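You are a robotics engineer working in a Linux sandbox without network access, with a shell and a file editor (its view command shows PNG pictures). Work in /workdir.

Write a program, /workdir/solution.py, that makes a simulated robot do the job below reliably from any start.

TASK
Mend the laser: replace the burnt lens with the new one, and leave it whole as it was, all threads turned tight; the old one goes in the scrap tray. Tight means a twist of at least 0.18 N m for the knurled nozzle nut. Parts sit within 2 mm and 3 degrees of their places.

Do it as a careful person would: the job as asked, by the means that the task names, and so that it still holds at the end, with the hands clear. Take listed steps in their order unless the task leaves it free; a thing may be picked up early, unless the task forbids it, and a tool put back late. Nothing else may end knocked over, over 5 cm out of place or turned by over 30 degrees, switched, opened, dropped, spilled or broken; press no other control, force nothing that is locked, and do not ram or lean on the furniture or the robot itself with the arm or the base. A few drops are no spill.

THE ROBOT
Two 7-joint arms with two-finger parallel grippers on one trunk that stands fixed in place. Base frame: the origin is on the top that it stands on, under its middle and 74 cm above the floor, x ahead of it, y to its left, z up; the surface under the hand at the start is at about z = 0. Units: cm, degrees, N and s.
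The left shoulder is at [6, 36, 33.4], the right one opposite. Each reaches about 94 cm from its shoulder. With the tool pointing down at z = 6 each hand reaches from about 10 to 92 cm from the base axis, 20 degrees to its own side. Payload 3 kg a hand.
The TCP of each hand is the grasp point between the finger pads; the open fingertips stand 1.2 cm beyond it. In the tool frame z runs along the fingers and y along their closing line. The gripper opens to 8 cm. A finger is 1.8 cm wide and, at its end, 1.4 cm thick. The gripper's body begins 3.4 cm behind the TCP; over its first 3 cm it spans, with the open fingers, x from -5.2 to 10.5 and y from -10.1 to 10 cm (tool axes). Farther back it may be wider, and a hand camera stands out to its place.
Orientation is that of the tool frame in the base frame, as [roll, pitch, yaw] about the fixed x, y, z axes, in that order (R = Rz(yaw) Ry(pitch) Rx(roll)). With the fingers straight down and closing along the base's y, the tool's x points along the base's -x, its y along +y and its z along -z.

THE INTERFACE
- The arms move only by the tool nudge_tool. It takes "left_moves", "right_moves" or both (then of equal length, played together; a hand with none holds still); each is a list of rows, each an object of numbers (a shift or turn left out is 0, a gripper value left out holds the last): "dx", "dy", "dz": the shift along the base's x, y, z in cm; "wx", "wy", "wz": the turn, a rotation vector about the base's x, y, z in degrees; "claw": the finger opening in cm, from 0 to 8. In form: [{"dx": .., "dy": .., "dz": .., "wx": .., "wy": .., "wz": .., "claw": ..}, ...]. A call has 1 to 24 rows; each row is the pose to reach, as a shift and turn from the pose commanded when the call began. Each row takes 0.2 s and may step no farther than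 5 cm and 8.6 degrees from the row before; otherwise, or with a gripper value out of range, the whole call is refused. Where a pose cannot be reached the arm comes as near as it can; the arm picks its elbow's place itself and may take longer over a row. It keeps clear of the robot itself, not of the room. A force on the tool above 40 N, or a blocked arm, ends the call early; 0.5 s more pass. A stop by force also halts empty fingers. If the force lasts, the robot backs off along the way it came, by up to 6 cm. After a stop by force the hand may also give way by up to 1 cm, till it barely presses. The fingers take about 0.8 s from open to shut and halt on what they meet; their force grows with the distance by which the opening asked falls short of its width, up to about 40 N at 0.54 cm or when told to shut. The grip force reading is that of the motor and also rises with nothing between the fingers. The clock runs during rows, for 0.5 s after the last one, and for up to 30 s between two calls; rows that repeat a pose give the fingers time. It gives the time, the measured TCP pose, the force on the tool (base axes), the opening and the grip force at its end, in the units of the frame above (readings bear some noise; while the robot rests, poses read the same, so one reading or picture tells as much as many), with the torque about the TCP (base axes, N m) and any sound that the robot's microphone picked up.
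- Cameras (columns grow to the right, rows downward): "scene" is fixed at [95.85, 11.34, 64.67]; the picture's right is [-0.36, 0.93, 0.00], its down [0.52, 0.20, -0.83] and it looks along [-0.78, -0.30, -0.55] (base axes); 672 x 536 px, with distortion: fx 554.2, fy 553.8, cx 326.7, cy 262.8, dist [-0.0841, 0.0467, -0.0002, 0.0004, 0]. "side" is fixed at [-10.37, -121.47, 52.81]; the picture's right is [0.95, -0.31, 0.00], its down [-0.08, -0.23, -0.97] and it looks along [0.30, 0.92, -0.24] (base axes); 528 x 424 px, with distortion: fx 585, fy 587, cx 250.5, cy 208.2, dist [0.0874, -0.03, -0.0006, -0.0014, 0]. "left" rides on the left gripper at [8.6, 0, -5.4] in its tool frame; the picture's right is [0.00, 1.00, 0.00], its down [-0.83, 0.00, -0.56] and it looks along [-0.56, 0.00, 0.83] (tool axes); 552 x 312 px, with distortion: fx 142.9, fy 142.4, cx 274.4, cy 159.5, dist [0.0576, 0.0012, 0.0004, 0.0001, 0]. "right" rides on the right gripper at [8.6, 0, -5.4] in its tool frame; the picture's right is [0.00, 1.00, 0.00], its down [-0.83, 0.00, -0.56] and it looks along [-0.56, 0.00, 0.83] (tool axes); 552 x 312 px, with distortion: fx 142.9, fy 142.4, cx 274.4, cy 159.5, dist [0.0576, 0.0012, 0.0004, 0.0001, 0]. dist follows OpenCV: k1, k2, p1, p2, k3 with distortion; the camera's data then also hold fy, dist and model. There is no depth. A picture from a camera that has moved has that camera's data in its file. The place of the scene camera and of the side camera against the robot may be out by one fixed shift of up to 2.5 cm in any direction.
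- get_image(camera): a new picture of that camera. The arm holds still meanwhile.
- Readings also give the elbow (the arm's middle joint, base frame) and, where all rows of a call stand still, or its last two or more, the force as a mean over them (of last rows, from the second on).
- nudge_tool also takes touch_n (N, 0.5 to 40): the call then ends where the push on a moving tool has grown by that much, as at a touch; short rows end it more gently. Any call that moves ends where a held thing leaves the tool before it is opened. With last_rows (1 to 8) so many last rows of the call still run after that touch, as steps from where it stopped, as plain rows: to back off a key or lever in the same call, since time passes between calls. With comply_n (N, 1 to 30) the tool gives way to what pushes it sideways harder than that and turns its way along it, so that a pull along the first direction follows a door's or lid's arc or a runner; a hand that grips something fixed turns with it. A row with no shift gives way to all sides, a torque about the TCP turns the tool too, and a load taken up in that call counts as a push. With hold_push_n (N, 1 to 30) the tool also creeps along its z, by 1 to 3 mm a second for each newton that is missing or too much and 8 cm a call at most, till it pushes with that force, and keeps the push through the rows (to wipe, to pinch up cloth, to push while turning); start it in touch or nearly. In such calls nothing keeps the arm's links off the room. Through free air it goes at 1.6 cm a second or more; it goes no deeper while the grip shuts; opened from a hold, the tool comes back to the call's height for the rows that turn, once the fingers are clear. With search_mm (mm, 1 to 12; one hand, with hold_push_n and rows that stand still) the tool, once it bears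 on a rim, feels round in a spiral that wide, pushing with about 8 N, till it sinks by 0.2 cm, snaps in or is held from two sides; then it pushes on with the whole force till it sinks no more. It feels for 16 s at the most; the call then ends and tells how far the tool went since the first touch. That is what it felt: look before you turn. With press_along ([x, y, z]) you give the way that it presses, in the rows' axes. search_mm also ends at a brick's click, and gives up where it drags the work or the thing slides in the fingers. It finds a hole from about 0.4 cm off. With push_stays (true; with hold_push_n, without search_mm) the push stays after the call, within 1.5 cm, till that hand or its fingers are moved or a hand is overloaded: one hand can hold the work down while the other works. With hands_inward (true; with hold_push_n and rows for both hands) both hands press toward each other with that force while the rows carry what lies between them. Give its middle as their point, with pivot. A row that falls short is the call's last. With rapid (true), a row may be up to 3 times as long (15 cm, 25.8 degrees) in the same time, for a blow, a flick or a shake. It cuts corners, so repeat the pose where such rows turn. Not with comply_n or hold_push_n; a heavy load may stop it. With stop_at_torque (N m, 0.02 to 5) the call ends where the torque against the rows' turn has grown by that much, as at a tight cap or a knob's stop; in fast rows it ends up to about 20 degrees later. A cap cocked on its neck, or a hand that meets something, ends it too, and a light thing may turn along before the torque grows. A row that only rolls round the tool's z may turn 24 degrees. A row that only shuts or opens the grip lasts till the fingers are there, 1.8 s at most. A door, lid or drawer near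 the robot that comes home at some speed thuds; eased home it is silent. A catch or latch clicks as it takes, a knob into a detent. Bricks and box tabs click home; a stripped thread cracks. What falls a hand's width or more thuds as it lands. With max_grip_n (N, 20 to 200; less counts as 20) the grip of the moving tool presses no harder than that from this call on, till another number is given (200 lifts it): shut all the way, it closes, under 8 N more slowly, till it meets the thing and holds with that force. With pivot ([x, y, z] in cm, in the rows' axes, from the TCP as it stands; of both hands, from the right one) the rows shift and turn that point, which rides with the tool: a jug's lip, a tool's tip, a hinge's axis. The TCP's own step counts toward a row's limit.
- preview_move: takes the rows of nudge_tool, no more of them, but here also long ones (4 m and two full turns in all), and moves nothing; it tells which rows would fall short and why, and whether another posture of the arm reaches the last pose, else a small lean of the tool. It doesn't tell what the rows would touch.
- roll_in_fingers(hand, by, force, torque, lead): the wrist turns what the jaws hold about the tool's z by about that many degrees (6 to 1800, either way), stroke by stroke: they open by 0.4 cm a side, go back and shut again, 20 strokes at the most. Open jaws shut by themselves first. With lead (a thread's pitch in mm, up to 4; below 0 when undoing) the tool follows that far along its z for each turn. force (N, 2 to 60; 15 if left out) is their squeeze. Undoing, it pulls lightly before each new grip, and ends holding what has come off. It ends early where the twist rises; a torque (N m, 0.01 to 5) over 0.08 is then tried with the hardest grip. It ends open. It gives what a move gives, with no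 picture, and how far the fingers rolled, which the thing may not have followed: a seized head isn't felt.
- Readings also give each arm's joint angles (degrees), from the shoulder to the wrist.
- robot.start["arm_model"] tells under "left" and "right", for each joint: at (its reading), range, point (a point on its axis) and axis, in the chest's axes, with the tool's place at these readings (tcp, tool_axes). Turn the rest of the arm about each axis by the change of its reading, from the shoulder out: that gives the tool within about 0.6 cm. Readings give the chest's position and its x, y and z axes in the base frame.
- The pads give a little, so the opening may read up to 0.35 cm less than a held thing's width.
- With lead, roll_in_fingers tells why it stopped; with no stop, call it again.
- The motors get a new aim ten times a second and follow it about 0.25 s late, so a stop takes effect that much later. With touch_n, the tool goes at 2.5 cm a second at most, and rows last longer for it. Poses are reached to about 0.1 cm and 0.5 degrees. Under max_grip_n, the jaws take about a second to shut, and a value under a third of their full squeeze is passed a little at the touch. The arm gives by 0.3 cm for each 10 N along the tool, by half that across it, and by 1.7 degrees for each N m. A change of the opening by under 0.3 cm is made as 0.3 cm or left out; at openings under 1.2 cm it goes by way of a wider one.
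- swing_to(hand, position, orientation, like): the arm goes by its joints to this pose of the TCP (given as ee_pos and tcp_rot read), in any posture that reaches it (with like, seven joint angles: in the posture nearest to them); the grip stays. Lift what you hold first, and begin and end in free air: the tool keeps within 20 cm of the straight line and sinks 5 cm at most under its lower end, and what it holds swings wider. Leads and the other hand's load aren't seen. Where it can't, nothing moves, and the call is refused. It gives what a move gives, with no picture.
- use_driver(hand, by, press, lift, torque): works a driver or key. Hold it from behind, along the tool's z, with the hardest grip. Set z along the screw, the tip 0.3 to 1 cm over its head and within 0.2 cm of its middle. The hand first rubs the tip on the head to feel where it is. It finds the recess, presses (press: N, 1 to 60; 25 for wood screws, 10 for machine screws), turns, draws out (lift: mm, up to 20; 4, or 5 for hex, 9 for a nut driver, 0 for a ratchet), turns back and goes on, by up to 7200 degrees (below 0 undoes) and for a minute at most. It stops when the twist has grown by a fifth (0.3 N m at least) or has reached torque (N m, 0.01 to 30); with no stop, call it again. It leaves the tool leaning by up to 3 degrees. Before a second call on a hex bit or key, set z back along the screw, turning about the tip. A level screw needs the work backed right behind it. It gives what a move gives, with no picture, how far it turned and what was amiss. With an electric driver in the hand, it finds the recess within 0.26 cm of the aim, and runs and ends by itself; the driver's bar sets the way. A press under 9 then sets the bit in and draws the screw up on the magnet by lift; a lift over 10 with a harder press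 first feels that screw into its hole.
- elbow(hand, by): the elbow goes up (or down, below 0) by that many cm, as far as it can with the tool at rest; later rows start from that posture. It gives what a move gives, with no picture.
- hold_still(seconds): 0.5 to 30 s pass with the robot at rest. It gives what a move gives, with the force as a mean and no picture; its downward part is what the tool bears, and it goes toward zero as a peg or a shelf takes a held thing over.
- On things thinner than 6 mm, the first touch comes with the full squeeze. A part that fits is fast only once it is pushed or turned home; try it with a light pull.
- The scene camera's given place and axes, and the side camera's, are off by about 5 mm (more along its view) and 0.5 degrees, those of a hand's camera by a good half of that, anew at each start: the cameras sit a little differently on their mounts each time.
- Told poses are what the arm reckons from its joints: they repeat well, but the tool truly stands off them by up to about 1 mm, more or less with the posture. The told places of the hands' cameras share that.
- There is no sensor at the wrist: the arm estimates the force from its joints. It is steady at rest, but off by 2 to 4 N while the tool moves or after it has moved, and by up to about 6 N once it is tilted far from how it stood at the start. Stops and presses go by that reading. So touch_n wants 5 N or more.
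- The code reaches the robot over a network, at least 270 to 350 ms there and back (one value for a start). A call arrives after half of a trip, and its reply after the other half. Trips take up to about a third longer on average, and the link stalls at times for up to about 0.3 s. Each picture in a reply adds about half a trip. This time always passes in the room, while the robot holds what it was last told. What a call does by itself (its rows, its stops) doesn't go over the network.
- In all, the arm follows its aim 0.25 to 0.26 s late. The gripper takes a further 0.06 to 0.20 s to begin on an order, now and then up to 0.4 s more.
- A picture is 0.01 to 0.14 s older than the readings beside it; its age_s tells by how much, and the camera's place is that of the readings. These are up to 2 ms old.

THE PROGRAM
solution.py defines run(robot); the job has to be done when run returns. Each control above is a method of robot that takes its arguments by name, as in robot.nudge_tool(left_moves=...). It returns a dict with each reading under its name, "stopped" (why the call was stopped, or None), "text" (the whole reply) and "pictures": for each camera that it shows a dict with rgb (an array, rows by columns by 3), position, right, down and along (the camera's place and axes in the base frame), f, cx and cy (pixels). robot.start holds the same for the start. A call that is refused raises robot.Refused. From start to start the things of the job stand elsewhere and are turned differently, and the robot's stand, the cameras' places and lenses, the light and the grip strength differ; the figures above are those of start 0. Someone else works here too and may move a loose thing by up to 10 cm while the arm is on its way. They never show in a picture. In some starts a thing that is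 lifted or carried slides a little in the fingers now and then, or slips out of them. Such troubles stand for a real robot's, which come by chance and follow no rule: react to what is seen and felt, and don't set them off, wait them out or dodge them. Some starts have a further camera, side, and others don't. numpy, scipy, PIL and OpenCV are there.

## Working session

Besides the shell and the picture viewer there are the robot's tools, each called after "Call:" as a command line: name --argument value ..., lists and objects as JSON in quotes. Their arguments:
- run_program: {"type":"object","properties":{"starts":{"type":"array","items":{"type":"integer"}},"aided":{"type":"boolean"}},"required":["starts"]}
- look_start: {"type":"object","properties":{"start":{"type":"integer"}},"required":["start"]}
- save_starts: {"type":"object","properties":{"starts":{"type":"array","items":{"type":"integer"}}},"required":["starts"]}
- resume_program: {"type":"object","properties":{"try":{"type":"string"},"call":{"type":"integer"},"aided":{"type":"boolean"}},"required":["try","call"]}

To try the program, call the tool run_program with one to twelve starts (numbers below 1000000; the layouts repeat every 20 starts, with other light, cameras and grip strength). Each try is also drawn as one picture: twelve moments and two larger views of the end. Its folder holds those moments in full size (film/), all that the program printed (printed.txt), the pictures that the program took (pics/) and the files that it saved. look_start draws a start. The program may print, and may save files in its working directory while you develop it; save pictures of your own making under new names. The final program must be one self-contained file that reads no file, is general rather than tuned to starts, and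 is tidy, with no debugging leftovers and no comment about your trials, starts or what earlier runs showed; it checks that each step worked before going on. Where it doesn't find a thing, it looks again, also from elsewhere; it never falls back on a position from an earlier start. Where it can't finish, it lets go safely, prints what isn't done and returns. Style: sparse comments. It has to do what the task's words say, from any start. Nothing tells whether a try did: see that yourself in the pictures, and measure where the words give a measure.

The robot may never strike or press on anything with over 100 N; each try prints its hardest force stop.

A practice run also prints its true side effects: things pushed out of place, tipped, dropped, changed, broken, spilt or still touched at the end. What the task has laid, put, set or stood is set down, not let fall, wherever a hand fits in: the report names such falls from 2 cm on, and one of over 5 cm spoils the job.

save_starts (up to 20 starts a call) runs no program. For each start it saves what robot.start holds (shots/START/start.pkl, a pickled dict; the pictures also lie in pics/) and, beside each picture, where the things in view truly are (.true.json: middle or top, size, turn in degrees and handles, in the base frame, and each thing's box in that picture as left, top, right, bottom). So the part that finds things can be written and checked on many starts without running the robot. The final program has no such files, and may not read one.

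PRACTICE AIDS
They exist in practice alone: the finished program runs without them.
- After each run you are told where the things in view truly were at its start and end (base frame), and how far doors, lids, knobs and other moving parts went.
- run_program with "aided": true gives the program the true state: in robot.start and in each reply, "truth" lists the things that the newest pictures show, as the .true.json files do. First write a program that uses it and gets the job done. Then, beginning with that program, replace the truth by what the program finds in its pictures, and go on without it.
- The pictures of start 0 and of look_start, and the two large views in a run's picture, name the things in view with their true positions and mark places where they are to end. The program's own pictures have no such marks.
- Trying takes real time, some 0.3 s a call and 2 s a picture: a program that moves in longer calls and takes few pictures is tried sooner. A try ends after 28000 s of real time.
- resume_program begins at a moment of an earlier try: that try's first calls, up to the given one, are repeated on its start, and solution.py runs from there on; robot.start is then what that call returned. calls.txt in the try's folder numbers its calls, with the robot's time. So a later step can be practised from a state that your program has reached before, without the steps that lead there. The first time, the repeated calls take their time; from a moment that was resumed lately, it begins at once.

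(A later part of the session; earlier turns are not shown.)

```bash
cd /workdir && cat src/f_job.py | head -420
```

```text
# ---------------------------------------------------------------- the job

class Part:
    """A loose thing. place is its pose in the head; pose is where it was last known to be."""

    def __init__(self, name, kind, place=None, entry=0.0):
        self.name, self.kind, self.place, self.entry = name, kind, place, entry
        self.pose = self.grip_yaw = None
        self.fitted = False


class Job:
    def __init__(self, robot):
        readings = dict(robot.start)
        self.robot = robot
        self.arms = [Arm(robot, side, readings) for side in ("left", "right")]
        self.arm = self.main = None
        self.room = Room()
        self.head = None
        self.nuts = [Part("nozzle nut", NUT, place, STUD_TOP - NUT_Z) for place in NUT_PLACES]
        self.plate = Part("gas nozzle", PLATE, PLATE_PLACE, STUD_TOP - PLATE_Z)
        self.ring = Part("pressure ring", RING, pose((0, 0, RING_Z)), 0.6)
        self.burnt = Part("burnt lens", BURNT, pose((0, 0, LENS_Z)), 0.4)
        self.lens = Part("new lens", LENS, pose((0, 0, LENS_Z)), 0.4)
        self.tray = Part("scrap tray", TRAY)
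        self.parts = self.nuts + [self.plate, self.ring, self.burnt, self.lens, self.tray]

    def steps(self):
        yield "find the laser head, the new lens and the scrap tray", self.survey
        for part in self.nuts + [self.plate, self.ring]:
            yield f"take off the {part.name}", lambda p=part: self.transfer(p, self.main, self.park)
        yield "put the burnt lens in the scrap tray", self.scrap
        for part in [self.lens, self.ring, self.plate] + self.nuts[::-1]:
            yield f"fit the {part.name}", lambda p=part: self.transfer(p, self.main, self.install)
        yield "tighten and check the nuts", self.finish

    # ---- getting about

    def other(self, arm):
        return self.arms[arm is self.arms[0]]

    def use(self, arm):
        """Make arm the working one, with the other out of its way."""
        if arm is not self.arm:
            idle = self.other(arm)
            if idle.tool[2, 3] < 32:
                idle.move(raised(idle.tool, 32 - idle.tool[2, 3]))
            rest = Arm.REST[idle.side]
            idle.move(tool_pose(rest, idle.bearing(rest)), 4.8)
            self.arm = arm

    def look(self):
        view = self.arm.look()
        self.room.note(view)
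        return view

    def obstacles(self, but=None):
        parts = [p for p in self.parts if p.pose is not None and p is not but]
        return [(BODY, self.head)] + [(p.kind, p.pose) for p in parts]

    def map_room(self, but=None):
        self.room.build(self.obstacles(but), [(but.kind, but.pose)] if but else [])

    def hand_points(self, opening):
        points = surface_points(hand_solids(opening) + CAMERA_MOUNT)
        if self.arm.part:
            points = np.r_[points, apply(self.arm.held, surface_points(self.arm.part.kind.solids))]
        return points

    def route(self, goal):
        """Waypoints of the lowest clear way to goal: up, across, down."""
        start = self.arm.tool
        points = self.hand_points(self.arm.opening)
        ends = [self.room.clearance(apply(T, points)) for T in (start, goal)]
        margin = np.clip(min(ends) - 0.1, 0.9, 1.8)
        for height in np.arange(min(start[2, 3], goal[2, 3]), 36, 1.5):
            up, over = (raised(T, max(height - T[2, 3], 0)) for T in (start, goal))
            across = [up] + self.arm.line(over, 1.5, up)
            if self.room.clearance(np.vstack([apply(T, points) for T in across])) >= margin:
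                break
        return [up] * bool(height > start[2, 3]) + [over] + [goal] * bool(height > goal[2, 3])

    def travel(self, goal):
        for T in self.route(goal):
            self.arm.move(T, 3.0 if self.arm.part else 4.5)

    def handiest(self, point, yaws):
        return max((tool_pose(point, yaw) for yaw in yaws), key=lambda T: self.arm.wrist_turn(T)[1])

    # ---- finding things

    def overviews(self, around=None):
        """Pairs of opposite pictures, first over a point and then over the whole bench."""
        places = [(32, 0, 40), (24, -12, 34), (34, 16, 34), (38, -22, 36)]
        if around is not None:
            places.insert(0, (around[0], around[1], 30))
        for place in places:
            place = np.array(place, float)
            radius = self.arm.radius(place)
            place[:2] = self.arm.base + (place[:2] - self.arm.base) * np.clip(radius, 36, 62) / radius
            goal = tool_pose(place, self.arm.bearing(place) + 45 * self.arm.wrist_sign)
            here = self.arm.tool
            if here[2, 3] < 28:
                self.arm.move(raised(here, 30 - here[2, 3]))
            if self.arm.can_follow([goal]):
                self.arm.move(goal)
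                first = self.look()
                self.arm.roll(-180 * self.arm.wrist_sign)
                yield [first, self.look()]

    def sight(self, views, part, around, radius):
        """Set the part's pose if these pictures show it standing near a point."""
        twins = [p for p in self.parts if p.kind is part.kind and p is not part and p.pose is not None]
        T, score = search(views, part.kind, around, radius, [(p.pose[:3, 3], 2) for p in twins])
        if score < 0.6:
            return False
        if part.kind is not TRAY:
            T, support = fit(views, [(part.kind, np.eye(4))], T, others=self.obstacles(part))
            if support < 0.55:
                return False
        if part.pose is not None and abs(wrap(yaw_of(T) - yaw_of(part.pose))) > 90:
            T = T @ upright((0, 0, 0), 180)
        part.pose, part.fitted = T, False
        return True

    def hunt(self, part):
        around = None if part.pose is None else part.pose[:3, 3]
        for views in self.overviews(around):
            if around is not None and self.sight(views, part, around, 14):
                return
            if self.sight(views, part, (30, 0), 48):
                return
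        raise GiveUp(f"the {part.name} is nowhere to be seen")

    def survey(self):
        self.use(self.arms[0])
        for views in self.overviews():
            self.head, score = search(views, HEAD, (30, 0), 48)
            if score > 0.65:
                break
        else:
            raise GiveUp("the laser head is nowhere to be seen")
        self.head = fit(views, WHOLE_HEAD, self.head, reaches=(3, 2, 1.5)).pose
        self.note_fitted(self.parts[:5])
        self.main = min(self.arms, key=lambda arm: abs(arm.radius(self.head[:3, 3]) - 50))
        self.use(self.main)
        views += self.calibrate()
        for part in (self.lens, self.tray):
            if not self.sight(views, part, (30, 0), 48):
                self.hunt(part)

    def note_fitted(self, parts):
        for part in parts:
            part.pose, part.fitted = self.head @ part.place, True

    def calibrate(self):
        """Opposite views of the head give its place and the camera's mounting error together."""
        arm = self.arm
        self.map_room()
        middle = self.handiest(apply(self.head, (0, 0, 19)), yaw_of(self.head) + np.array([-90, 90]))
        self.travel(middle @ pose(turn=(0, 0, 89)))
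        views = [self.look()]
        for _ in range(2):
            arm.roll(89)
            views.append(self.look())
        self.head, support = fit(views, WHOLE_HEAD, self.head, calibrate=True,
                                 reaches=(6, 4, 3, 2, 1.5, 1.5))
        if support < 0.6:
            raise GiveUp("the laser head does not look as expected")
        self.note_fitted(self.parts[:5])
        arm.open(NUT.width + 0.65)
        close_up = tool_pose(apply(self.nuts[0].pose, (0, 0, 3.6)), yaw_of(arm.tool))
        arm.move(raised(close_up, 19 - close_up[2, 3]))
        arm.move(close_up, 2.0)
        views.append(arm.look())
        arm.roll(-178)
        views.append(arm.look())
        self.head = fit(views, WHOLE_HEAD, self.head, calibrate=True, reaches=(3, 2, 1.5, 1.5)).pose
        self.note_fitted(self.parts[:5])
        return views[:3]

    def measure_grip(self, part):
        """Update how the part sits in the fingers, and tell whether it has slid."""
        arm = self.arm
        view, tool = arm.look(), arm.tool
        pieces, spin = [(part.kind, arm.held)], 5 if part.kind.turns else 1e-3
        loose = fit([view], pieces, tool, (0.6, 0.15, 0.6, 0.3, 12, spin), reaches=(7, 5, 3, 2, 1.5, 1.5))
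        if loose.support < 0.45:
            raise Mishap(f"the {part.name} is not where it should be in the fingers")
        change = inv(tool) @ loose.pose
        slid = abs(change[2, 3]) > 0.2 or tilt_of(change) > 3
        if not slid:
            firm = fit([view], pieces, tool, (0.6, 0.15, 1e-3, 1e-3, 1e-3, spin), reaches=(5, 3, 2, 1.5, 1.5))
            change = inv(tool) @ firm.pose
        arm.held = change @ arm.held
        return slid

    def is_seated(self, part, view):
        place = self.head @ part.place
        slack = (0.3, 0.3, 0.3, 3, 3, 3 if part.kind.turns else 1e-3)
        T, support = fit([view], [(part.kind, np.eye(4))], place, slack, self.obstacles(part),
                         reaches=(4, 3, 2, 1.5))
        error = inv(place) @ T
        return support > 0.45 and norm(error[:3, 3]) < 0.3 and tilt_of(error) < 3.5

    # ---- taking things

    def transfer(self, part, arm, put):
        self.use(arm)
        for _ in range(6):
            try:
                if part.fitted:
                    self.take_out(part)
                else:
                    self.pick_up(part)
                if put(part):
                    return
            except Mishap as mishap:
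                print(f"{mishap}; trying again")
                self.recover(part)
        raise GiveUp(f"the {part.name} could not be handled")

    def recover(self, part):
        arm = self.arm
        if arm.part and abs(arm.opening - part.kind.width) < 0.5:
            try:
                arm.move(raised(arm.tool, 3), 0.5, touch_n=15)
                self.park(part)
                return
            except Mishap as mishap:
                print(mishap)
        if arm.part:
            part.pose, part.fitted = upright(arm.tool[:3, 3] * (1, 1, 0), yaw_of(part.pose)), False
        arm.open(part.kind.width + 0.7)
        arm.slide(raised(arm.tool, 6), 2.0)
        if not part.fitted:
            self.hunt(part)

    def grip(self, part):
        arm = self.arm
        arm.close()
        if abs(arm.opening - part.kind.width + 0.08) > 0.25:
            raise Mishap(f"the fingers missed the {part.name}")
        self.note_held(part)

    def note_held(self, part):
        arm = self.arm
        if not part.kind.turns:
            part.pose = upright(part.pose[:3, 3], yaw_of(arm.tool))
        arm.part, arm.held = part, inv(arm.tool) @ part.pose

    def head_grip(self, part):
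        """The tool's pose at a fitted part: across the head, clear of the studs, for lens and ring."""
        across = 0 if part.kind in (NUT, PLATE) else 90
        point = apply(self.head @ part.place, (0, 0, part.kind.grip_z))
        return self.handiest(point, yaw_of(self.head) + across + np.array([0, 180]))

    def approach_fitted(self, part):
        arm, goal = self.arm, self.head_grip(part)
        opening = part.kind.width + (0.65 if part.kind is NUT else 1.2)
        self.map_room()
        if abs(arm.opening - opening) > 0.3:
            arm.open(opening)
        top = part.kind.height - part.kind.grip_z + 1.2
        self.travel(raised(goal, top + 2.0))
        arm.move(goal, 0.5, touch_n=8)
        arm.settle(goal, 0.06)

    def take_out(self, part):
        arm = self.arm
        self.approach_fitted(part)
        if part.kind is NUT:
            self.unscrew(part)
        else:
            self.grip(part)
            self.measure_grip(part)
        part.fitted = False
        arm.move(raised(arm.tool, part.entry + (0.3 if part.kind is NUT else 1.8)), 0.4, touch_n=15)

    def unscrew(self, nut):
        arm = self.arm
        arm.wind_up(1)
        arm.close()
        turned = 0
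        while turned < 3 * 360 * THREAD_DEPTH / PITCH:
            if abs(arm.opening - NUT.width) > 0.4:
                raise Mishap("the fingers missed the nut")
            angle = arm.stroke(1)
            turned += angle
            if turned > 0.85 * 360 * THREAD_DEPTH / PITCH:
                nut.pose = raised(self.head @ nut.place, arm.tool[2, 3] - NUT.grip_z - NUT_Z)
                self.note_held(nut)
                if arm.pulls_free(1.0):
                    return
                arm.part = None
            arm.regrip(1, angle)
        raise GiveUp("a nut does not come off")

    def plan_pick(self, part):
        """A clear, reachable grip on a standing part; the tool leans only where it must."""
        arm = self.arm
        self.map_room(part)
        point = apply(part.pose, (0, 0, part.kind.grip_z))
        points = self.hand_points(part.kind.width + 1.5)
        yaws = yaw_of(part.pose) + (np.array([0, 180]) if part.kind.turns else np.arange(0, 360, 10))
        options = []
        for lean in (0, -12, -22):
            for yaw in yaws:
                T = tool_pose(point, yaw, lean)
                wrist = apply(T, (0, 0, -25))
                room = min(self.room.clearance(apply(raised(T, dz), points)) for dz in (0, 3))
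                spare = arm.wrist_turn(T)[1]
                if spare > 12 and room > 0.4 and 28 < arm.radius(wrist) < 80:
                    crowding = max(25 - self.other(arm).radius(wrist), 0)
                    habit = abs(wrap(yaw - yaw_of(part.pose))) if part.grip_yaw is not None else -spare
                    options.append((-min(room, 2.5) - 0.12 * lean + 0.25 * crowding + 0.004 * habit,
                                    lean, yaw, T))
        tried = []
        for _, lean, yaw, T in sorted(options, key=lambda o: o[0]):
            if any(lean == a and abs(wrap(yaw - b)) < 25 for a, b in tried):
                continue
            tried.append((lean, yaw))
            if arm.can_follow(self.route(raised(T, 6)) + [T]):
                return T
        return None

    def pick_up(self, part):
        arm = self.arm
        opening = min(part.kind.width + 1.5, 8)
        if abs(arm.opening - opening) > 0.3:
            arm.open(opening)
        for _ in range(5):
            goal = self.plan_pick(part)
            if goal is None:
                raise Mishap(f"there is no clear way to the {part.name}")
            self.travel(raised(goal, 6))
            expected = part.pose
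            if not self.sight([self.look()], part, expected[:3, 3], 12):
                self.hunt(part)
            elif norm(part.pose[:3, 3] - expected[:3, 3]) < 1.0:
                break
        else:
            raise Mishap(f"the {part.name} keeps being elsewhere")
        if part.kind.turns:
            goal = part.pose @ inv(expected) @ goal
        else:
            goal = pose(part.pose[:3, 3] - expected[:3, 3]) @ goal
        arm.move(raised(goal, part.kind.height - part.kind.grip_z + 1.8), 2.0)
        arm.move(goal, 0.5, touch_n=8)
        arm.settle(goal, 0.08)
        self.grip(part)
        self.measure_grip(part)
        arm.move(raised(arm.tool, 3), 1.0)

    # ---- putting things down

    def plan_spot(self, part, arms):
        """A tool pose that stands the held part on bare table, where arms can take it again."""
        arm = self.arm
        self.map_room(part)
        spots = grid(np.arange(8, 56, 2), np.arange(-40, 41, 2), 0)
        good = np.ones(len(spots), bool)
        for a in arms:
            good &= (a.radius(spots) > 34) & (a.radius(spots) < 70) & (self.other(a).radius(spots) > 27)
        for thing in (self.lens, self.tray):
            if thing is not part and not thing.fitted:
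                good &= norm(spots - thing.pose[:3, 3], axis=1) > (15 if part is self.plate else 9)
        spots = spots[good]
        points = self.hand_points(part.kind.width + 1.5)
        level = apply(tool_pose((0, 0, part.kind.grip_z), 0), surface_points(hand_solids(8)))
        now = arm.tool @ arm.held
        options = []
        for yaw in yaw_of(now) + np.arange(-180, 180, 20):
            turn = upright((0, 0, 0), yaw)
            T = turn @ inv(arm.held)
            again = apply(upright((0, 0, 0), yaw_of(T)), level)
            room = self.room.clearance(spots[:, None] + np.r_[apply(T, points), again][::2])
            cost = norm(spots - now[:3, 3] * (1, 1, 0), axis=1) - 6 * np.minimum(room, 3)
            cost += 0.02 * abs(wrap(yaw - yaw_of(now)))
            options += [(cost[i], pose(spots[i]) @ T) for i in np.argsort(cost)[:40] if room[i] > 1.2]
        tried = []
        for _, T in sorted(options, key=lambda o: o[0]):
            if arm.wrist_turn(T)[1] > 20 and all(norm(T[:3, 3] - t) > 3 for t in tried):
                tried.append(T[:3, 3])
                if arm.can_follow(self.route(raised(T, 3)) + [T]):
                    return T
        raise GiveUp(f"there is no room to set the {part.name} down")

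    def set_down(self, part, goal, opening):
        arm = self.arm
        arm.move(raised(goal, 1.0), 0.5, touch_n=8)
        if arm.lower(goal, beyond=0.6) > 0.8:
            raise Mishap(f"something is under the {part.name}")
        T = arm.tool @ arm.held
        part.pose = upright(T[:3, 3] * (1, 1, 0), yaw_of(T))
        part.grip_yaw = yaw_of(arm.tool)
        arm.open(opening)
        arm.move(raised(arm.tool, max(part.kind.height - part.kind.grip_z + 2.5, 4.5)), 1.5)

    def park(self, part, arms=None):
        goal = self.plan_spot(part, arms or [self.arm])
        self.travel(raised(goal, 3))
        self.set_down(part, goal, part.kind.width + 1.5)
        if not self.sight([self.look()], part, part.pose[:3, 3], 6):
            self.hunt(part)
        return True

    def scrap(self):
        carrier = min(self.arms, key=lambda arm: abs(arm.radius(self.tray.pose[:3, 3]) - 58))
        if carrier.radius(self.head[:3, 3]) < 32:
            self.transfer(self.burnt, self.main, lambda part: self.park(part, self.arms))
        self.transfer(self.burnt, carrier, self.discard)

    def plan_discard(self):
        arm = self.arm
        self.map_room(self.burnt)
        points = self.hand_points(BURNT.width + 0.7)
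        options = []
        for lean in (0, 12, -12):
            for yaw in yaw_of(self.tray.pose) + np.arange(0, 360, 15):
```

```bash
cd /workdir && cat src/f_job.py | tail -n +421
```

```text
                for shift in grid((-1.5, 0, 1.5), (-1.5, 0, 1.5), TRAY_FLOOR):
                    T = upright(apply(self.tray.pose, shift), yaw) @ pose(turn=(0, lean, 0)) @ inv(arm.held)
                    T = raised(T, 2.6 * np.sin(np.radians(abs(lean))))
                    wrist = apply(T, (0, 0, -25))
                    room = self.room.clearance(apply(T, points))
                    if room > 0.4 and arm.wrist_turn(T)[1] > 12:
                        crowding = max(25 - self.other(arm).radius(wrist), 0)
                        options.append((0.15 * (abs(lean) + crowding) - room + 0.2 * norm(shift), T))
        tried = []
        for _, T in sorted(options, key=lambda o: o[0]):
            if all(norm(turn_between(T, t)) > 20 for t in tried):
                tried.append(T)
                if arm.can_follow(self.route(raised(T, 9)) + [T]):
                    return T
        raise Mishap("there is no clear way into the scrap tray")

    def discard(self, part):
        arm, tray = self.arm, self.tray
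        for _ in range(4):
            goal, expected = self.plan_discard(), tray.pose
            self.travel(raised(goal, 9))
            if not self.sight([self.look()], tray, expected[:3, 3], 14):
                self.hunt(tray)
            elif norm(tray.pose[:3, 3] - expected[:3, 3]) < 1.0:
                break
        else:
            raise Mishap("the scrap tray keeps being elsewhere")
        self.measure_grip(part)
        arm.move(raised(goal, 4), 2.0)
        self.set_down(part, goal, part.kind.width + 0.7)
        arm.move(raised(arm.tool, 4), 2.0)
        view = self.look()
        floor = apply(tray.pose, grid(np.arange(-3, 3.1, 0.5), np.arange(-4, 4.1, 0.5), TRAY_FLOOR))
        if likeness([view], BURNT.look[:2], floor).max() < 0.4:
            raise Mishap("the burnt lens is not in the scrap tray")
        return True

    # ---- rebuilding

    def install(self, part):
        arm = self.arm
        if tilt_of(arm.held) < 174 or norm(arm.held[:2, 3]) > 0.5:
            self.park(part)
            return False
        place = self.head @ part.place
        if not part.kind.turns:
            place = upright(place[:3, 3], yaw_of(self.head_grip(part)))
        elif arm.wrist_turn(place @ inv(arm.held))[1] < 15:
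            place = place @ upright((0, 0, 0), 180)
        self.map_room(part)
        self.travel(raised(place @ inv(arm.held), part.entry + 1.8))
        if part.kind is NUT:
            self.measure_grip(part)
            arm.wind_up(-1)
            place = upright(place[:3, 3], yaw_of(arm.tool @ arm.held))
        rest = THREAD_DEPTH if part.kind is NUT else 0.0
        for attempt in range(3):
            if part.kind is not NUT or attempt:
                self.measure_grip(part)
            if tilt_of(arm.held) < 174:
                self.park(part)
                return False
            goal = place @ inv(arm.held)
            arm.settle(raised(goal, part.entry + 0.3))
            gap = arm.lower(raised(goal, rest))
            if gap > 0.22:
                gap = arm.feel_in(raised(goal, rest), 2 + attempt)
                gap = arm.lower(raised(arm.tool, -gap)) if gap > 0.22 else gap
            if gap <= 0.22:
                break
            arm.move(raised(goal, part.entry + 1.8), 0.5)
        else:
            raise Mishap(f"the {part.name} does not go into its place")
        if part.kind is NUT:
            self.screw_on(part)
        arm.open(part.kind.width + (0.65 if part.kind is NUT else 1.0))
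        self.note_fitted([part])
        arm.move(raised(arm.tool, part.kind.height - part.kind.grip_z + 3.2), 1.0)
        if part.kind is NUT:
            arm.roll(arm.wrist_turn(self.head_grip(part))[0])
        if not self.is_seated(part, self.look()):
            print(f"the {part.name} does not sit right; fitting it again")
            return False
        return True

    def screw_on(self, nut):
        arm = self.arm
        for _ in range(3):
            arm.nudge([{"dz": -0.1}])
            start = arm.tool
            angle = arm.stroke(-1)
            if not arm.pulls_free(0.5):
                break
            arm.roll(angle)
            arm.lower(start)
        else:
            raise Mishap("the nut's thread does not catch")
        arm.part = None
        self.note_fitted([nut])
        turned = angle
        while turned < 1.4 * 360 * THREAD_DEPTH / PITCH:
            arm.regrip(-1, angle)
            angle = arm.stroke(-1, stop_at_torque=0.2)
            turned += angle
            if arm.stopped and turned > 0.8 * 360 * THREAD_DEPTH / PITCH:
                break
        arm.regrip(-1, angle - 144)
        self.tighten()

    def tighten(self):
        arm = self.arm
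        for _ in range(3):
            arm.call("roll_in_fingers", hand=arm.side, by=90, force=60, torque=FINAL_TORQUE,
                     lead=10 * PITCH)
            if "torque asked" in (arm.stopped or ""):
                return
        raise GiveUp("a nut does not come tight")

    def finish(self):
        """The first nut is tried again, since the second may have eased it."""
        nut = self.nuts[1]
        self.approach_fitted(nut)
        self.tighten()
        self.arm.move(raised(self.arm.tool, 7), 1.5)
        view = self.look()
        for part in self.nuts + [self.plate]:
            if not self.is_seated(part, view):
                raise GiveUp(f"the {part.name} does not sit right")

    def let_go(self):
        arm = self.arm
        if arm is None:
            return
        try:
            if arm.part and abs(arm.opening - arm.part.kind.width) < 0.5:
                self.park(arm.part)
        except (Mishap, GiveUp, self.robot.Refused) as trouble:
            print(trouble)
        arm.open(min(arm.opening + 0.7, 8))
        arm.slide(raised(arm.tool, max(30 - arm.tool[2, 3], 0)), 2.5)


FINAL_TORQUE = 0.32


def run(robot):
    job = Job(robot)
    steps = list(job.steps())
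    for i, (_, step) in enumerate(steps):
        try:
            step()
        except (Mishap, GiveUp, robot.Refused) as trouble:
            print(f"Stopped: {trouble}. Not done: " + "; ".join(name for name, _ in steps[i:]))
            break
    else:
        print("The lens is replaced and the head is whole and tight.")
    job.let_go()
```

```bash
cd /workdir/runs && ls -d 010* && grep -nE '==|!!|->' 010_start13/log.txt | cut -c1-200
```

```text
010_start1
010_start13
010_start4
27:[35|20] -> sight new lens True [([14.1, -0.5, 1.0], -116.0, 0)]
29:[35|20] -> sight scrap tray True [([26.0, 34.0, 1.4], -90.0, 0)]
30:[35|20] == transfer nozzle nut
68:[134|55] -> sight nozzle nut True [([26.0, 9.5, 10.6], -90.0, 0), ([32.0, -12.0, 0.8], -62.0, 0)]
69:[134|55] == transfer nozzle nut
106:[224|89] -> sight nozzle nut True [([28.0, 20.0, 0.8], 48.0, 0), ([32.0, -12.0, 0.8], -62.0, 0)]
107:[224|89] == transfer gas nozzle
117:[237|96] -> measure_grip gas nozzle False held [-0.06  0.06  2.88] tilt 0.1 [([26.0, 3.9, 12.0], -90.0, 0)]
131:[255|107] -> sight gas nozzle True [([40.0, 14.1, 3.0], -50.0, 0)]
132:[255|107] == transfer pressure ring
145:[270|117] -> measure_grip pressure ring False held [0.11 0.01 2.04] tilt 0.4 [([26.0, 4.0, 8.2], -90.0, 0)]
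151:[280|122] !! the pressure ring slipped; trying again
152:[280|122] == recover pressure ring
155:[283|124] == hunt pressure ring
164:[289|130] -> sight pressure ring True [([14.1, 11.4, 0.9], -169.0, 0)]
172:[299|135] -> sight pressure ring True [([14.1, 11.4, 0.9], -169.0, 0)]
180:[305|140] -> measure_grip pressure ring False held [ 0.03 -0.1   2.01] tilt 0.4 [([14.0, 11.3, 0.9], -169.0, 0)]
191:[316|148] -> sight pressure ring True [([13.9, 10.1, 0.9], -169.0, 0)]
192:[316|148] == transfer burnt lens
202:[328|155] -> measure_grip burnt lens False held [-0.14 -0.03  1.82] tilt 0.1 [([26.0, 4.0, 7.0], -90.0, 0)]
204:[330|156] !! the burnt lens slipped; trying again
205:[330|156] == recover burnt lens
208:[334|158] == hunt burnt lens
216:[341|164] -> sight burnt lens False [([25.9, 4.0, 7.0], -90.0, 0)]
219:[341|164] -> sight burnt lens False [([25.9, 4.0, 7.0], -90.0, 0)]
227:[351|170] -> sight burnt lens False [([25.9, 4.0, 7.0], -90.0, 0)]
230:[351|170] -> sight burnt lens False [([25.9, 4.0, 7.0], -90.0, 0)]
238:[361|176] -> sight burnt lens False [([25.9, 4.0, 7.0], -90.0, 0)]
241:[361|176] -> sight burnt lens False [([25.9, 4.0, 7.0], -90.0, 0)]
249:[371|182] -> sight burnt lens False [([25.9, 4.0, 7.0], -90.0, 0)]
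252:[371|182] -> sight burnt lens False [([25.9, 4.0, 7.0], -90.0, 0)]
261:[383|188] -> sight burnt lens False [([25.9, 4.0, 7.0], -90.0, 0)]
264:[383|188] -> sight burnt lens False [([25.9, 4.0, 7.0], -90.0, 0)]
265:[383|188] !! Stopped: the burnt lens is nowhere to be seen. Not done: put the burnt lens in the scrap tray; fit the new lens; fit the pressure ring; fit the gas nozzle; fit the nozzle nut; fit the
```

```bash
cd /workdir/runs && grep -nE '==|!!|->' 010_start1/log.txt | cut -c1-200; cat 010_start1/printed.txt | tail -20
```

```text
25:[26|18] -> sight new lens True [([24.2, -30.3, 1.0], 108.0, 0)]
27:[26|18] -> sight scrap tray True [([26.0, 24.0, 1.4], -90.0, 0)]
28:[26|18] == transfer nozzle nut
64:[116|51] -> sight nozzle nut True [([26.0, -0.5, 10.6], -90.0, 0), ([14.1, -10.1, 0.8], 40.0, 0)]
65:[116|51] == transfer nozzle nut
104:[214|87] -> sight nozzle nut True [([28.1, 9.9, 0.8], -62.0, 0), ([14.1, -10.1, 0.8], 40.0, 0)]
105:[214|87] == transfer gas nozzle
116:[228|95] -> measure_grip gas nozzle False held [-0.07  0.08  2.94] tilt 0.2 [([26.0, -6.0, 12.0], -90.0, 0)]
129:[245|105] -> sight gas nozzle True [([12.2, 2.1, 3.0], -70.0, 0)]
130:[245|105] == transfer pressure ring
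140:[256|112] -> measure_grip pressure ring False held [-0.11 -0.1   1.94] tilt 0.1 [([25.9, -6.0, 8.2], -90.0, 0)]
153:[273|122] -> sight pressure ring True [([34.1, -21.9, 0.9], -90.0, 0)]
154:[273|122] == transfer burnt lens
166:[293|131] -> measure_grip burnt lens False held [-0.28 -0.06  1.85] tilt 0.4 [([25.9, -6.0, 7.0], -90.0, 0)]
174:[302|137] -> sight scrap tray False [([26.0, 24.0, 1.4], -90.0, 0)]
175:[302|137] == hunt scrap tray
183:[312|143] -> sight scrap tray False [([26.0, 24.0, 1.4], -90.0, 0)]
185:[312|143] -> sight scrap tray False [([26.0, 24.0, 1.4], -90.0, 0)]
193:[323|149] -> sight scrap tray False 
195:[323|149] -> sight scrap tray False 
203:[333|155] -> sight scrap tray False 
205:[333|155] -> sight scrap tray False 
213:[344|161] -> sight scrap tray False [([26.0, 24.0, 1.4], -90.0, 0)]
215:[344|161] -> sight scrap tray False [([26.0, 24.0, 1.4], -90.0, 0)]
223:[356|167] -> sight scrap tray True 
228:[362|170] -> sight scrap tray False [([26.0, 24.0, 1.4], -90.0, 0)]
229:[362|170] == hunt scrap tray
237:[372|176] -> sight scrap tray False [([26.0, 24.0, 1.4], -90.0, 0)]
239:[372|176] -> sight scrap tray False [([26.0, 24.0, 1.4], -90.0, 0)]
247:[383|182] -> sight scrap tray False 
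249:[383|182] -> sight scrap tray False 
257:[394|188] -> sight scrap tray False 
259:[394|188] -> sight scrap tray False 
267:[404|194] -> sight scrap tray False [([26.0, 24.0, 1.4], -90.0, 0)]
269:[404|194] -> sight scrap tray False [([26.0, 24.0, 1.4], -90.0, 0)]
277:[416|200] -> sight scrap tray True 
282:[421|203] -> sight scrap tray False [([26.0, 24.0, 1.4], -90.0, 0)]
283:[421|203] == hunt scrap tray
291:[431|209] -> sight scrap tray False [([26.0, 24.0, 1.4], -90.0, 0)]
293:[431|209] -> sight scrap tray False [([26.0, 24.0, 1.4], -90.0, 0)]
301:[442|215] -> sight scrap tray False 
303:[442|215] -> sight scrap tray False 
311:[453|221] -> sight scrap tray False 
313:[453|221] -> sight scrap tray False 
321:[464|227] -> sight scrap tray False [([26.0, 24.0, 1.4], -90.0, 0)]
323:[464|227] -> sight scrap tray False [([26.0, 24.0, 1.4], -90.0, 0)]
329:[475|232] !! the burnt lens slipped; trying again
330:[475|232] == recover burnt lens
333:[478|234] == hunt burnt lens
340:[485|239] -> sight burnt lens False [([37.5, -21.7, 2.0], -98.0, 153)]
342:[485|239] -> sight burnt lens False [([37.5, -21.7, 2.0], -98.0, 153)]
349:[494|244] -> sight burnt lens False [([37.5, -21.7, 2.0], -98.0, 153)]
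351:[494|244] -> sight burnt lens False [([37.5, -21.7, 2.0], -98.0, 153)]
359:[504|250] -> sight burnt lens False [([37.5, -21.7, 2.0], -98.0, 153)]
361:[504|250] -> sight burnt lens False [([37.5, -21.7, 2.0], -98.0, 153)]
369:[515|256] -> sight burnt lens False [([37.5, -21.7, 2.0], -98.0, 153)]
371:[515|256] -> sight burnt lens False [([37.5, -21.7, 2.0], -98.0, 153)]
379:[526|262] -> sight burnt lens False [([37.5, -21.7, 2.0], -98.0, 153)]
381:[526|262] -> sight burnt lens False [([37.5, -21.7, 2.0], -98.0, 153)]
382:[526|262] !! Stopped: the burnt lens is nowhere to be seen. Not done: put the burnt lens in the scrap tray; fit the new lens; fit the pressure ring; fit the gas nozzle; fit the nozzle nut; fit the
the burnt lens slipped; trying again
Stopped: the burnt lens is nowhere to be seen. Not done: put the burnt lens in the scrap tray; fit the new lens; fit the pressure ring; fit the gas nozzle; fit the nozzle nut; fit the nozzle nut; tighten and check the nuts
```

```bash
cd /workdir/runs && sed -n '132,210p' 010_start13/log.txt | cut -c1-260
```

```text
[255|107] == transfer pressure ring
[257|108]    r open<approach_fitted<take_out [40.03 14.07  8.72] yaw -139.7 tilt 0.0 F [-0.5, 0.3, -1.9] Tz -0.06 w 6.36 g 0.1 q7 -139.2  
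[258|109]    r move<travel<approach_fitted [40.01 14.13 11.78] yaw -139.7 tilt 0.1 F [-0.3, 1.0, -1.3] Tz 0.11 w 6.36 g 0.0 q7 -140.7  
[262|110]    r move<travel<approach_fitted [25.96  3.88 12.13] yaw 89.5 tilt 0.3 F [0.9, 0.6, 0.0] Tz 0.14 w 6.36 g 0.0 q7 -19.0  
[264|111]    r move<approach_fitted<take_out [26.06  3.92  9.33] yaw 90.3 tilt 0.4 F [-0.3, -0.1, 0.1] Tz 0.01 w 6.36 g 0.0 q7 -13.6  
[265|112]    r settle<approach_fitted<take_out [26.02  3.98  9.35] yaw 89.7 tilt 0.4 F [0.9, 0.2, 0.1] Tz 0.03 w 6.36 g 0.1 q7 -14.4  
[266|113]    r settle<approach_fitted<take_out [25.96  3.85  9.26] yaw 89.8 tilt 0.2 F [0.7, 0.5, 0.6] Tz 0.11 w 6.36 g 0.1 q7 -13.7  
[267|114]    r settle<approach_fitted<take_out [25.98  3.85  9.26] yaw 90.3 tilt 0.2 F [0.5, 0.4, 0.1] Tz 0.08 w 6.36 g 0.0 q7 -14.2  
[268|115]    r settle<approach_fitted<take_out [26.    4.04  9.35] yaw 89.8 tilt 0.4 F [0.9, -0.2, -1.2] Tz 0.06 w 6.36 g 0.1 q7 -13.0  
[270|116]    r close<grip<take_out [25.99  4.03  9.34] yaw 89.8 tilt 0.4 F [0.8, -0.1, -1.4] Tz 0.07 w 5.11 g 37.7 q7 -13.0  
[270|117] look 12 measure_grip<take_out<transfer
[270|117]    fit measure_grip<take_out<transfer at [25.99  4.16  7.16] d [-0.2   0.01  0.13] [ 0.03 -1.23  0.  ] support 0.80
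[270|117]    fit measure_grip<take_out<transfer at [25.99  3.91  7.3 ] d [ 0.    0.01 -0.  ] [-0. -0.  0.] support 0.85
[270|117] -> measure_grip pressure ring False held [0.11 0.01 2.04] tilt 0.4 [([26.0, 4.0, 8.2], -90.0, 0)]
[273|118]    r move<take_out<transfer [26.06  4.01 11.76] yaw 89.7 tilt 0.4 F [1.1, 0.1, -2.4] Tz 0.02 w 5.11 g 37.6 q7 -17.6  
[273|119]    preview r [14.11 10.02  2.04] yaw 10 tilt 0 True
[275|120]    r move<travel<park [26.    4.   13.98] yaw 89.8 tilt 0.3 F [-0.5, 0.1, -2.8] Tz -0.03 w 5.11 g 37.6 q7 -21.8  
[278|121]    r move<travel<park [14.13  9.99 14.06] yaw 10.0 tilt 0.4 F [0.3, 0.3, -0.8] Tz 0.16 w 5.11 g 37.5 q7 75.9  
[280|122]    r move<travel<park [14.15 10.05  5.01] yaw 9.5 tilt 0.5 F [0.0, 1.1, -0.6] Tz -0.02 w 1.99 g 0.1 q7 89.5 stopped in row 4 (right hand): the held thing left the tool; the commanded pose is now the measured one 
[280|122] !! the pressure ring slipped; trying again
[280|122] == recover pressure ring
[281|123]    r open<recover<transfer [14.14 10.06  5.01] yaw 9.5 tilt 0.4 F [-0.5, 0.8, -0.3] Tz -0.03 w 5.92 g 0.0 q7 89.6  
[283|124]    r recover<transfer<run [14.11  9.97 11.07] yaw 9.5 tilt 0.4 F [0.1, 0.8, -0.6] Tz 0.01 w 5.92 g 0.1 q7 81.1  
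[283|124] == hunt pressure ring
[285|125]    r move<overviews<hunt [14.16 10.03 29.96] yaw 9.5 tilt 0.4 F [0.1, -1.4, -0.9] Tz 0.07 w 5.92 g 0.1 q7 63.0  
[285|126]    preview r [14.15 10.05 30.  ] yaw 35 tilt 0 True
[287|127]    r move<overviews<hunt [14.15 10.02 29.95] yaw 35.2 tilt 0.4 F [0.0, -0.4, -0.9] Tz -0.06 w 5.92 g 0.1 q7 38.2  
[287|128] look 13 look<overviews<hunt
[289|129]    r roll<overviews<hunt [14.13 10.07 29.99] yaw -144.6 tilt 0.0 F [1.1, -0.5, -0.8] Tz -0.05 w 5.92 g 0.0 q7 -138.3  
[289|130] look 14 look<overviews<hunt
[289|130]    search [13.88 11.38  0.  ] yaw -0 score 1.02
[289|130]    fit sight<hunt<recover at [14.04 11.33 -0.  ] d [ 0.16 -0.06 -0.  ] [ 0.  0. -0.] support 0.83
[289|130] -> sight pressure ring True [([14.1, 11.4, 0.9], -169.0, 0)]
[291|131]    r open<pick_up<transfer [14.15 10.07 30.  ] yaw -145.2 tilt 0.0 F [0.4, -0.7, -0.6] Tz -0.04 w 6.72 g 0.0 q7 -137.8  
[291|132]    preview r [14.04 11.33  2.  ] yaw 10 tilt 0 True
[297|133]    r move<travel<pick_up [14.05 11.01 13.07] yaw 57.3 tilt 0.1 F [-0.3, 0.1, 0.6] Tz -0.08 w 6.72 g 0.2 q7 27.5  
[299|134]    r move<travel<pick_up [14.01 11.38  7.96] yaw 9.9 tilt 0.1 F [-1.0, -0.1, -0.2] Tz 0.11 w 6.72 g 0.0 q7 74.8  
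[299|135] look 15 look<pick_up<transfer
[299|135]    search [14.24 11.53  0.  ] yaw -0 score 0.95
[299|135]    fit sight<pick_up<transfer at [14.03 11.29 -0.  ] d [-0.2  -0.24 -0.  ] [-0.    0.    0.01] support 0.90
[299|135] -> sight pressure ring True [([14.1, 11.4, 0.9], -169.0, 0)]
[301|136]    r move<pick_up<transfer [14.04 11.2   3.54] yaw 10.1 tilt 0.1 F [-0.1, -0.2, -1.0] Tz 0.08 w 6.72 g 0.0 q7 76.3  
[302|137]    r move<pick_up<transfer [13.99 11.3   1.99] yaw 10.2 tilt 0.1 F [0.7, 0.1, 0.7] Tz 0.1 w 6.72 g 0.1 q7 76.8  
[303|138]    r settle<pick_up<transfer [14.08 11.34  2.01] yaw 10.1 tilt 0.1 F [0.0, 0.0, 0.8] Tz 0.11 w 6.72 g 0.2 q7 76.7  
[305|139]    r close<grip<pick_up [14.03 11.33  2.01] yaw 10.1 tilt 0.4 F [0.0, 0.0, 0.1] Tz 0.05 w 5.11 g 38.1 q7 76.5  
[305|140] look 16 measure_grip<pick_up<transfer
[305|140]    fit measure_grip<pick_up<transfer at [14.04 11.24 -0.02] d [ 0.01 -0.05  0.02] [ 0.07 -0.24  0.  ] support 0.89
[305|140]    fit measure_grip<pick_up<transfer at [14.01 11.24 -0.  ] d [ 0.04 -0.05 -0.  ] [ 0. -0. -0.] support 0.87
[305|140] -> measure_grip pressure ring False held [ 0.03 -0.1   2.01] tilt 0.4 [([14.0, 11.3, 0.9], -169.0, 0)]
[307|141]    r move<pick_up<transfer [14.11 11.28  5.02] yaw 10.1 tilt 0.4 F [0.2, 0.6, -2.0] Tz 0.0 w 5.11 g 38.4 q7 75.4  
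[307|142]    preview r [14.02 10.09  2.01] yaw 10 tilt 0 True
[309|143]    r move<travel<park [14.04 10.17  4.99] yaw 10.1 tilt 0.4 F [0.1, 0.8, -1.5] Tz 0.05 w 5.11 g 37.7 q7 75.3  
[311|144]    r move<set_down<park [13.99 10.05  2.98] yaw 10.1 tilt 0.4 F [0.2, 0.4, -0.6] Tz 0.14 w 5.11 g 37.7 q7 76.1  
[314|145]    r lower<set_down<park [13.99 10.08  2.  ] yaw 10.1 tilt 0.4 F [0.6, -0.2, 0.2] Tz 0.18 w 5.11 g 38.0 q7 76.4 stopped in row 9 (right hand): the force on the tool changed by as much as was asked; the commanded pose now l 
[315|146]    r open<set_down<park [13.99 10.07  2.  ] yaw 10.1 tilt 0.4 F [0.8, -0.5, -0.3] Tz 0.17 w 6.71 g 0.1 q7 76.4  
[316|147]    r move<set_down<park [13.99 10.06  6.48] yaw 10.0 tilt 0.4 F [0.2, 0.5, -0.6] Tz -0.06 w 6.71 g 0.0 q7 74.7  
[316|148] look 17 look<park<transfer
[316|148]    search [14.37  9.99  0.  ] yaw -0 score 1.02
[316|148]    fit sight<park<transfer at [13.96 10.   -0.  ] d [-0.41  0.01 -0.  ] [-0.    0.    0.01] support 0.88
[316|148] -> sight pressure ring True [([13.9, 10.1, 0.9], -169.0, 0)]
[316|148] == transfer burnt lens
[319|149]    r open<approach_fitted<take_out [13.97 10.08  6.47] yaw 10.1 tilt 0.4 F [-0.2, 0.5, -0.7] Tz -0.07 w 6.41 g 0.0 q7 74.7  
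[320|150]    r move<travel<approach_fitted [13.98 10.03 10.93] yaw 10.1 tilt 0.5 F [0.9, 0.9, -0.8] Tz 0.05 w 6.41 g 0.0 q7 72.7  
[323|151]    r move<travel<approach_fitted [25.98  3.94 11.22] yaw 89.8 tilt 0.2 F [-0.4, 1.0, -1.4] Tz 0.08 w 6.41 g 0.2 q7 -22.8  
[325|152]    r move<approach_fitted<take_out [25.99  3.9   7.84] yaw 90.0 tilt 0.4 F [-0.6, -0.8, -0.2] Tz 0.06 w 6.41 g 0.0 q7 -18.8 stopped in row 7 (right hand): the force on the tool passed its limit at 40 N (the readings are from after the ['stops so far:
[326|153]    r settle<approach_fitted<take_out [26.    3.87  7.83] yaw 89.9 tilt 0.1 F [-1.3, -1.2, -0.8] Tz -0.07 w 6.41 g 0.1 q7 -19.6  ['stops so far: 1, the hardest at 40 N']
[328|154]    r close<grip<take_out [25.99  3.88  7.82] yaw 90.0 tilt 0.1 F [-1.5, -1.0, -0.6] Tz -0.07 w 5.14 g 37.4 q7 -19.5  ['stops so far: 1, the hardest at 40 N']
[328|155] look 18 measure_grip<take_out<transfer
[328|155]    fit measure_grip<take_out<transfer at [25.98  3.77  6.12] d [ 0.15  0.02 -0.12] [-0.01 -0.11 -0.  ] support 0.68
[328|155]    fit measure_grip<take_out<transfer at [26.02  4.03  6.  ] d [-0.11 -0.02 -0.  ] [-0.  0.  0.] support 0.68
[328|155] -> measure_grip burnt lens False held [-0.14 -0.03  1.82] tilt 0.1 [([26.0, 4.0, 7.0], -90.0, 0)]
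[330|156]    r move<take_out<transfer [25.98  3.89  9.85] yaw 89.9 tilt 0.1 F [0.3, 0.1, -1.4] Tz 0.06 w 2.74 g 0.0 q7 -21.4 stopped in row 6 (right hand): the held thing left the tool; the commanded pose is now the measured one ['stops so far: 1, the hardest 
[330|156] !! the burnt lens slipped; trying again
[330|156] == recover burnt lens
[332|157]    r open<recover<transfer [25.98  3.89  9.83] yaw 89.9 tilt 0.1 F [0.4, 0.1, -1.7] Tz 0.05 w 5.88 g 0.1 q7 -21.4  ['stops so far: 1, the hardest at 40 N']
[334|158]    r recover<transfer<scrap [25.97  3.9  15.85] yaw 89.9 tilt 0.1 F [-0.1, 0.2, -0.5] Tz -0.01 w 5.88 g 0.1 q7 -26.3  ['stops so far: 1, the hardest at 40 N']
[334|158] == hunt burnt lens
[335|159]    r move<overviews<hunt [25.94  3.89 30.  ] yaw 89.9 tilt 0.2 F [-0.6, 1.2, -1.4] Tz 0.05 w 5.88 g 0.1 q7 -30.9  ['stops so far: 1, the hardest at 40 N']
[335|160]    preview r [25.98  3.89 30.  ] yaw 18 tilt 0 True
```

```bash
cd /workdir/runs && sed -n '154,186p;320,332p' 010_start1/log.txt | cut -c1-260
```

```text
[273|122] == transfer burnt lens
[276|123]    l move<use<transfer [ 34.05 -21.85  32.06] yaw -90.0 tilt 0.0 F [1.3, -0.4, -0.6] Tz -0.1 w 6.7 g 0.1 q7 -23.2  
[279|124]    l move<use<transfer [56.07 28.   53.96] yaw -9.0 tilt 0.2 F [0.5, -1.9, -0.9] Tz -0.08 w 6.7 g 0.0 q7 1.7  
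[282|125]    r open<approach_fitted<take_out [ 36.02 -55.98  48.01] yaw -33.6 tilt 0.0 F [0.5, 0.0, 0.3] Tz -0.01 w 6.4 g 0.0 q7 7.1  
[286|126]    r move<travel<approach_fitted [25.88 -6.04 11.12] yaw 89.9 tilt 0.0 F [0.6, -0.1, 1.0] Tz 0.09 w 6.4 g 0.1 q7 -39.4  
[288|127]    r move<approach_fitted<take_out [25.86 -5.91  7.88] yaw 90.0 tilt 0.1 F [-0.5, 0.6, -0.5] Tz 0.04 w 6.4 g 0.1 q7 -20.2  
[290|128]    r settle<approach_fitted<take_out [25.79 -5.96  7.83] yaw 90.0 tilt 0.1 F [0.2, 1.2, -0.1] Tz 0.02 w 6.4 g 0.0 q7 -19.9  
[291|129]    r settle<approach_fitted<take_out [25.88 -6.03  7.82] yaw 90.0 tilt 0.1 F [0.9, 2.3, 0.6] Tz 0.02 w 6.4 g 0.0 q7 -20.2  
[293|130]    r close<grip<take_out [25.89 -6.02  7.85] yaw 89.9 tilt 0.4 F [0.6, 1.4, 1.3] Tz -0.02 w 5.12 g 33.7 q7 -21.3  
[293|131] look 14 measure_grip<take_out<transfer
[293|131]    fit measure_grip<take_out<transfer at [25.92 -5.78  6.  ] d [-0.15 -0.06  0.  ] [ 0.   -1.39  0.  ] support 0.80
[293|131]    fit measure_grip<take_out<transfer at [25.94 -5.73  6.  ] d [-0.25 -0.08 -0.  ] [-0.  0.  0.] support 0.87
[293|131] -> measure_grip burnt lens False held [-0.28 -0.06  1.85] tilt 0.4 [([25.9, -6.0, 7.0], -90.0, 0)]
[295|132]    r move<take_out<transfer [25.84 -5.98 10.05] yaw 90.0 tilt 0.3 F [-1.2, 0.9, 0.0] Tz -0.14 w 5.12 g 34.7 q7 -35.2  
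[295|133]    preview r [26.13 23.11  2.25] yaw 150 tilt 0 True
[297|134]    r move<travel<discard [25.89 -6.02 16.01] yaw 89.9 tilt 0.4 F [0.0, 1.5, -0.5] Tz -0.11 w 5.12 g 34.0 q7 -51.0  
[300|135]    r move<travel<discard [26.11 23.13 16.03] yaw 150.1 tilt 0.0 F [0.0, 1.3, 1.4] Tz -0.07 w 5.12 g 34.2 q7 -58.3  
[302|136]    r move<travel<discard [26.17 23.11 11.25] yaw 149.9 tilt 0.5 F [0.0, 0.7, -0.4] Tz 0.05 w 5.12 g 34.1 q7 -56.5  
[302|137] look 15 look<discard<transfer
[302|137]    search [26.5 23.7  0. ] yaw -0 score 0.49
[302|137] -> sight scrap tray False [([26.0, 24.0, 1.4], -90.0, 0)]
[302|137] == hunt scrap tray
[304|138]    r move<overviews<hunt [26.15 23.12 30.02] yaw 149.9 tilt 0.6 F [0.0, -0.4, 0.5] Tz -0.05 w 5.12 g 34.0 q7 -64.9  
[304|139]    preview r [25.72 22.77 30.  ] yaw 26 tilt 0 True
[309|140]    r move<overviews<hunt [25.73 22.73 30.02] yaw 26.8 tilt 0.2 F [0.2, -0.3, -0.1] Tz 0.01 w 5.1 g 33.0 q7 52.3  
[309|141] look 16 look<overviews<hunt
[312|142]    r roll<overviews<hunt [25.77 22.75 30.01] yaw -154.1 tilt 0.3 F [1.0, 1.6, -0.7] Tz -0.02 w 5.05 g 30.6 q7 -116.4  
[312|143] look 17 look<overviews<hunt
[312|143]    search [25.9 24.1  0. ] yaw 18 score 0.32
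[312|143] -> sight scrap tray False [([26.0, 24.0, 1.4], -90.0, 0)]
[312|143]    search [25.2 24.   0. ] yaw 90 score 0.31
[312|143] -> sight scrap tray False [([26.0, 24.0, 1.4], -90.0, 0)]
[312|144]    preview r [32.  0. 40.] yaw 9 tilt 0 True
[464|227]    search [25.5  23.97  0.  ] yaw 162 score 0.33
[464|227] -> sight scrap tray False [([26.0, 24.0, 1.4], -90.0, 0)]
[464|227]    search [26.4 24.2  0. ] yaw -0 score 0.34
[464|227] -> sight scrap tray False [([26.0, 24.0, 1.4], -90.0, 0)]
[464|228]    preview r [ 38.97 -21.58  36.  ] yaw -21 tilt 0 True
[470|229]    r move<overviews<hunt [ 37.5  -10.88  35.36] yaw 41.2 tilt 0.5 F [0.0, 0.8, -0.6] Tz -0.01 w 4.95 g 27.4 q7 38.5  
[472|230]    r move<overviews<hunt [ 38.93 -21.6   35.96] yaw -20.8 tilt 0.4 F [-2.3, 0.2, -0.6] Tz 0.05 w 4.95 g 27.7 q7 82.9  
[472|231] look 46 look<overviews<hunt
[475|232]    r roll<overviews<hunt [ 38.98 -21.71  36.  ] yaw 85.8 tilt 0.4 F [-0.1, -0.1, 0.5] Tz 0.05 w 0.85 g 0.2 q7 -10.7 stopped in row 5 (right hand): the held thing left the tool; the commanded pose is now the measured one ['heard: thud, thud']
[475|232] !! the burnt lens slipped; trying again
[475|232] == recover burnt lens
[476|233]    r open<recover<transfer [ 38.99 -21.72  35.99] yaw 85.7 tilt 0.4 F [-0.1, -1.2, 0.4] Tz 0.03 w 5.88 g 0.0 q7 -10.7  
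[478|234]    r recover<transfer<scrap [ 38.91 -21.75  41.98] yaw 85.8 tilt 0.4 F [0.8, 1.7, -0.1] Tz -0.13 w 5.88 g 0.1 q7 -11.5  
```

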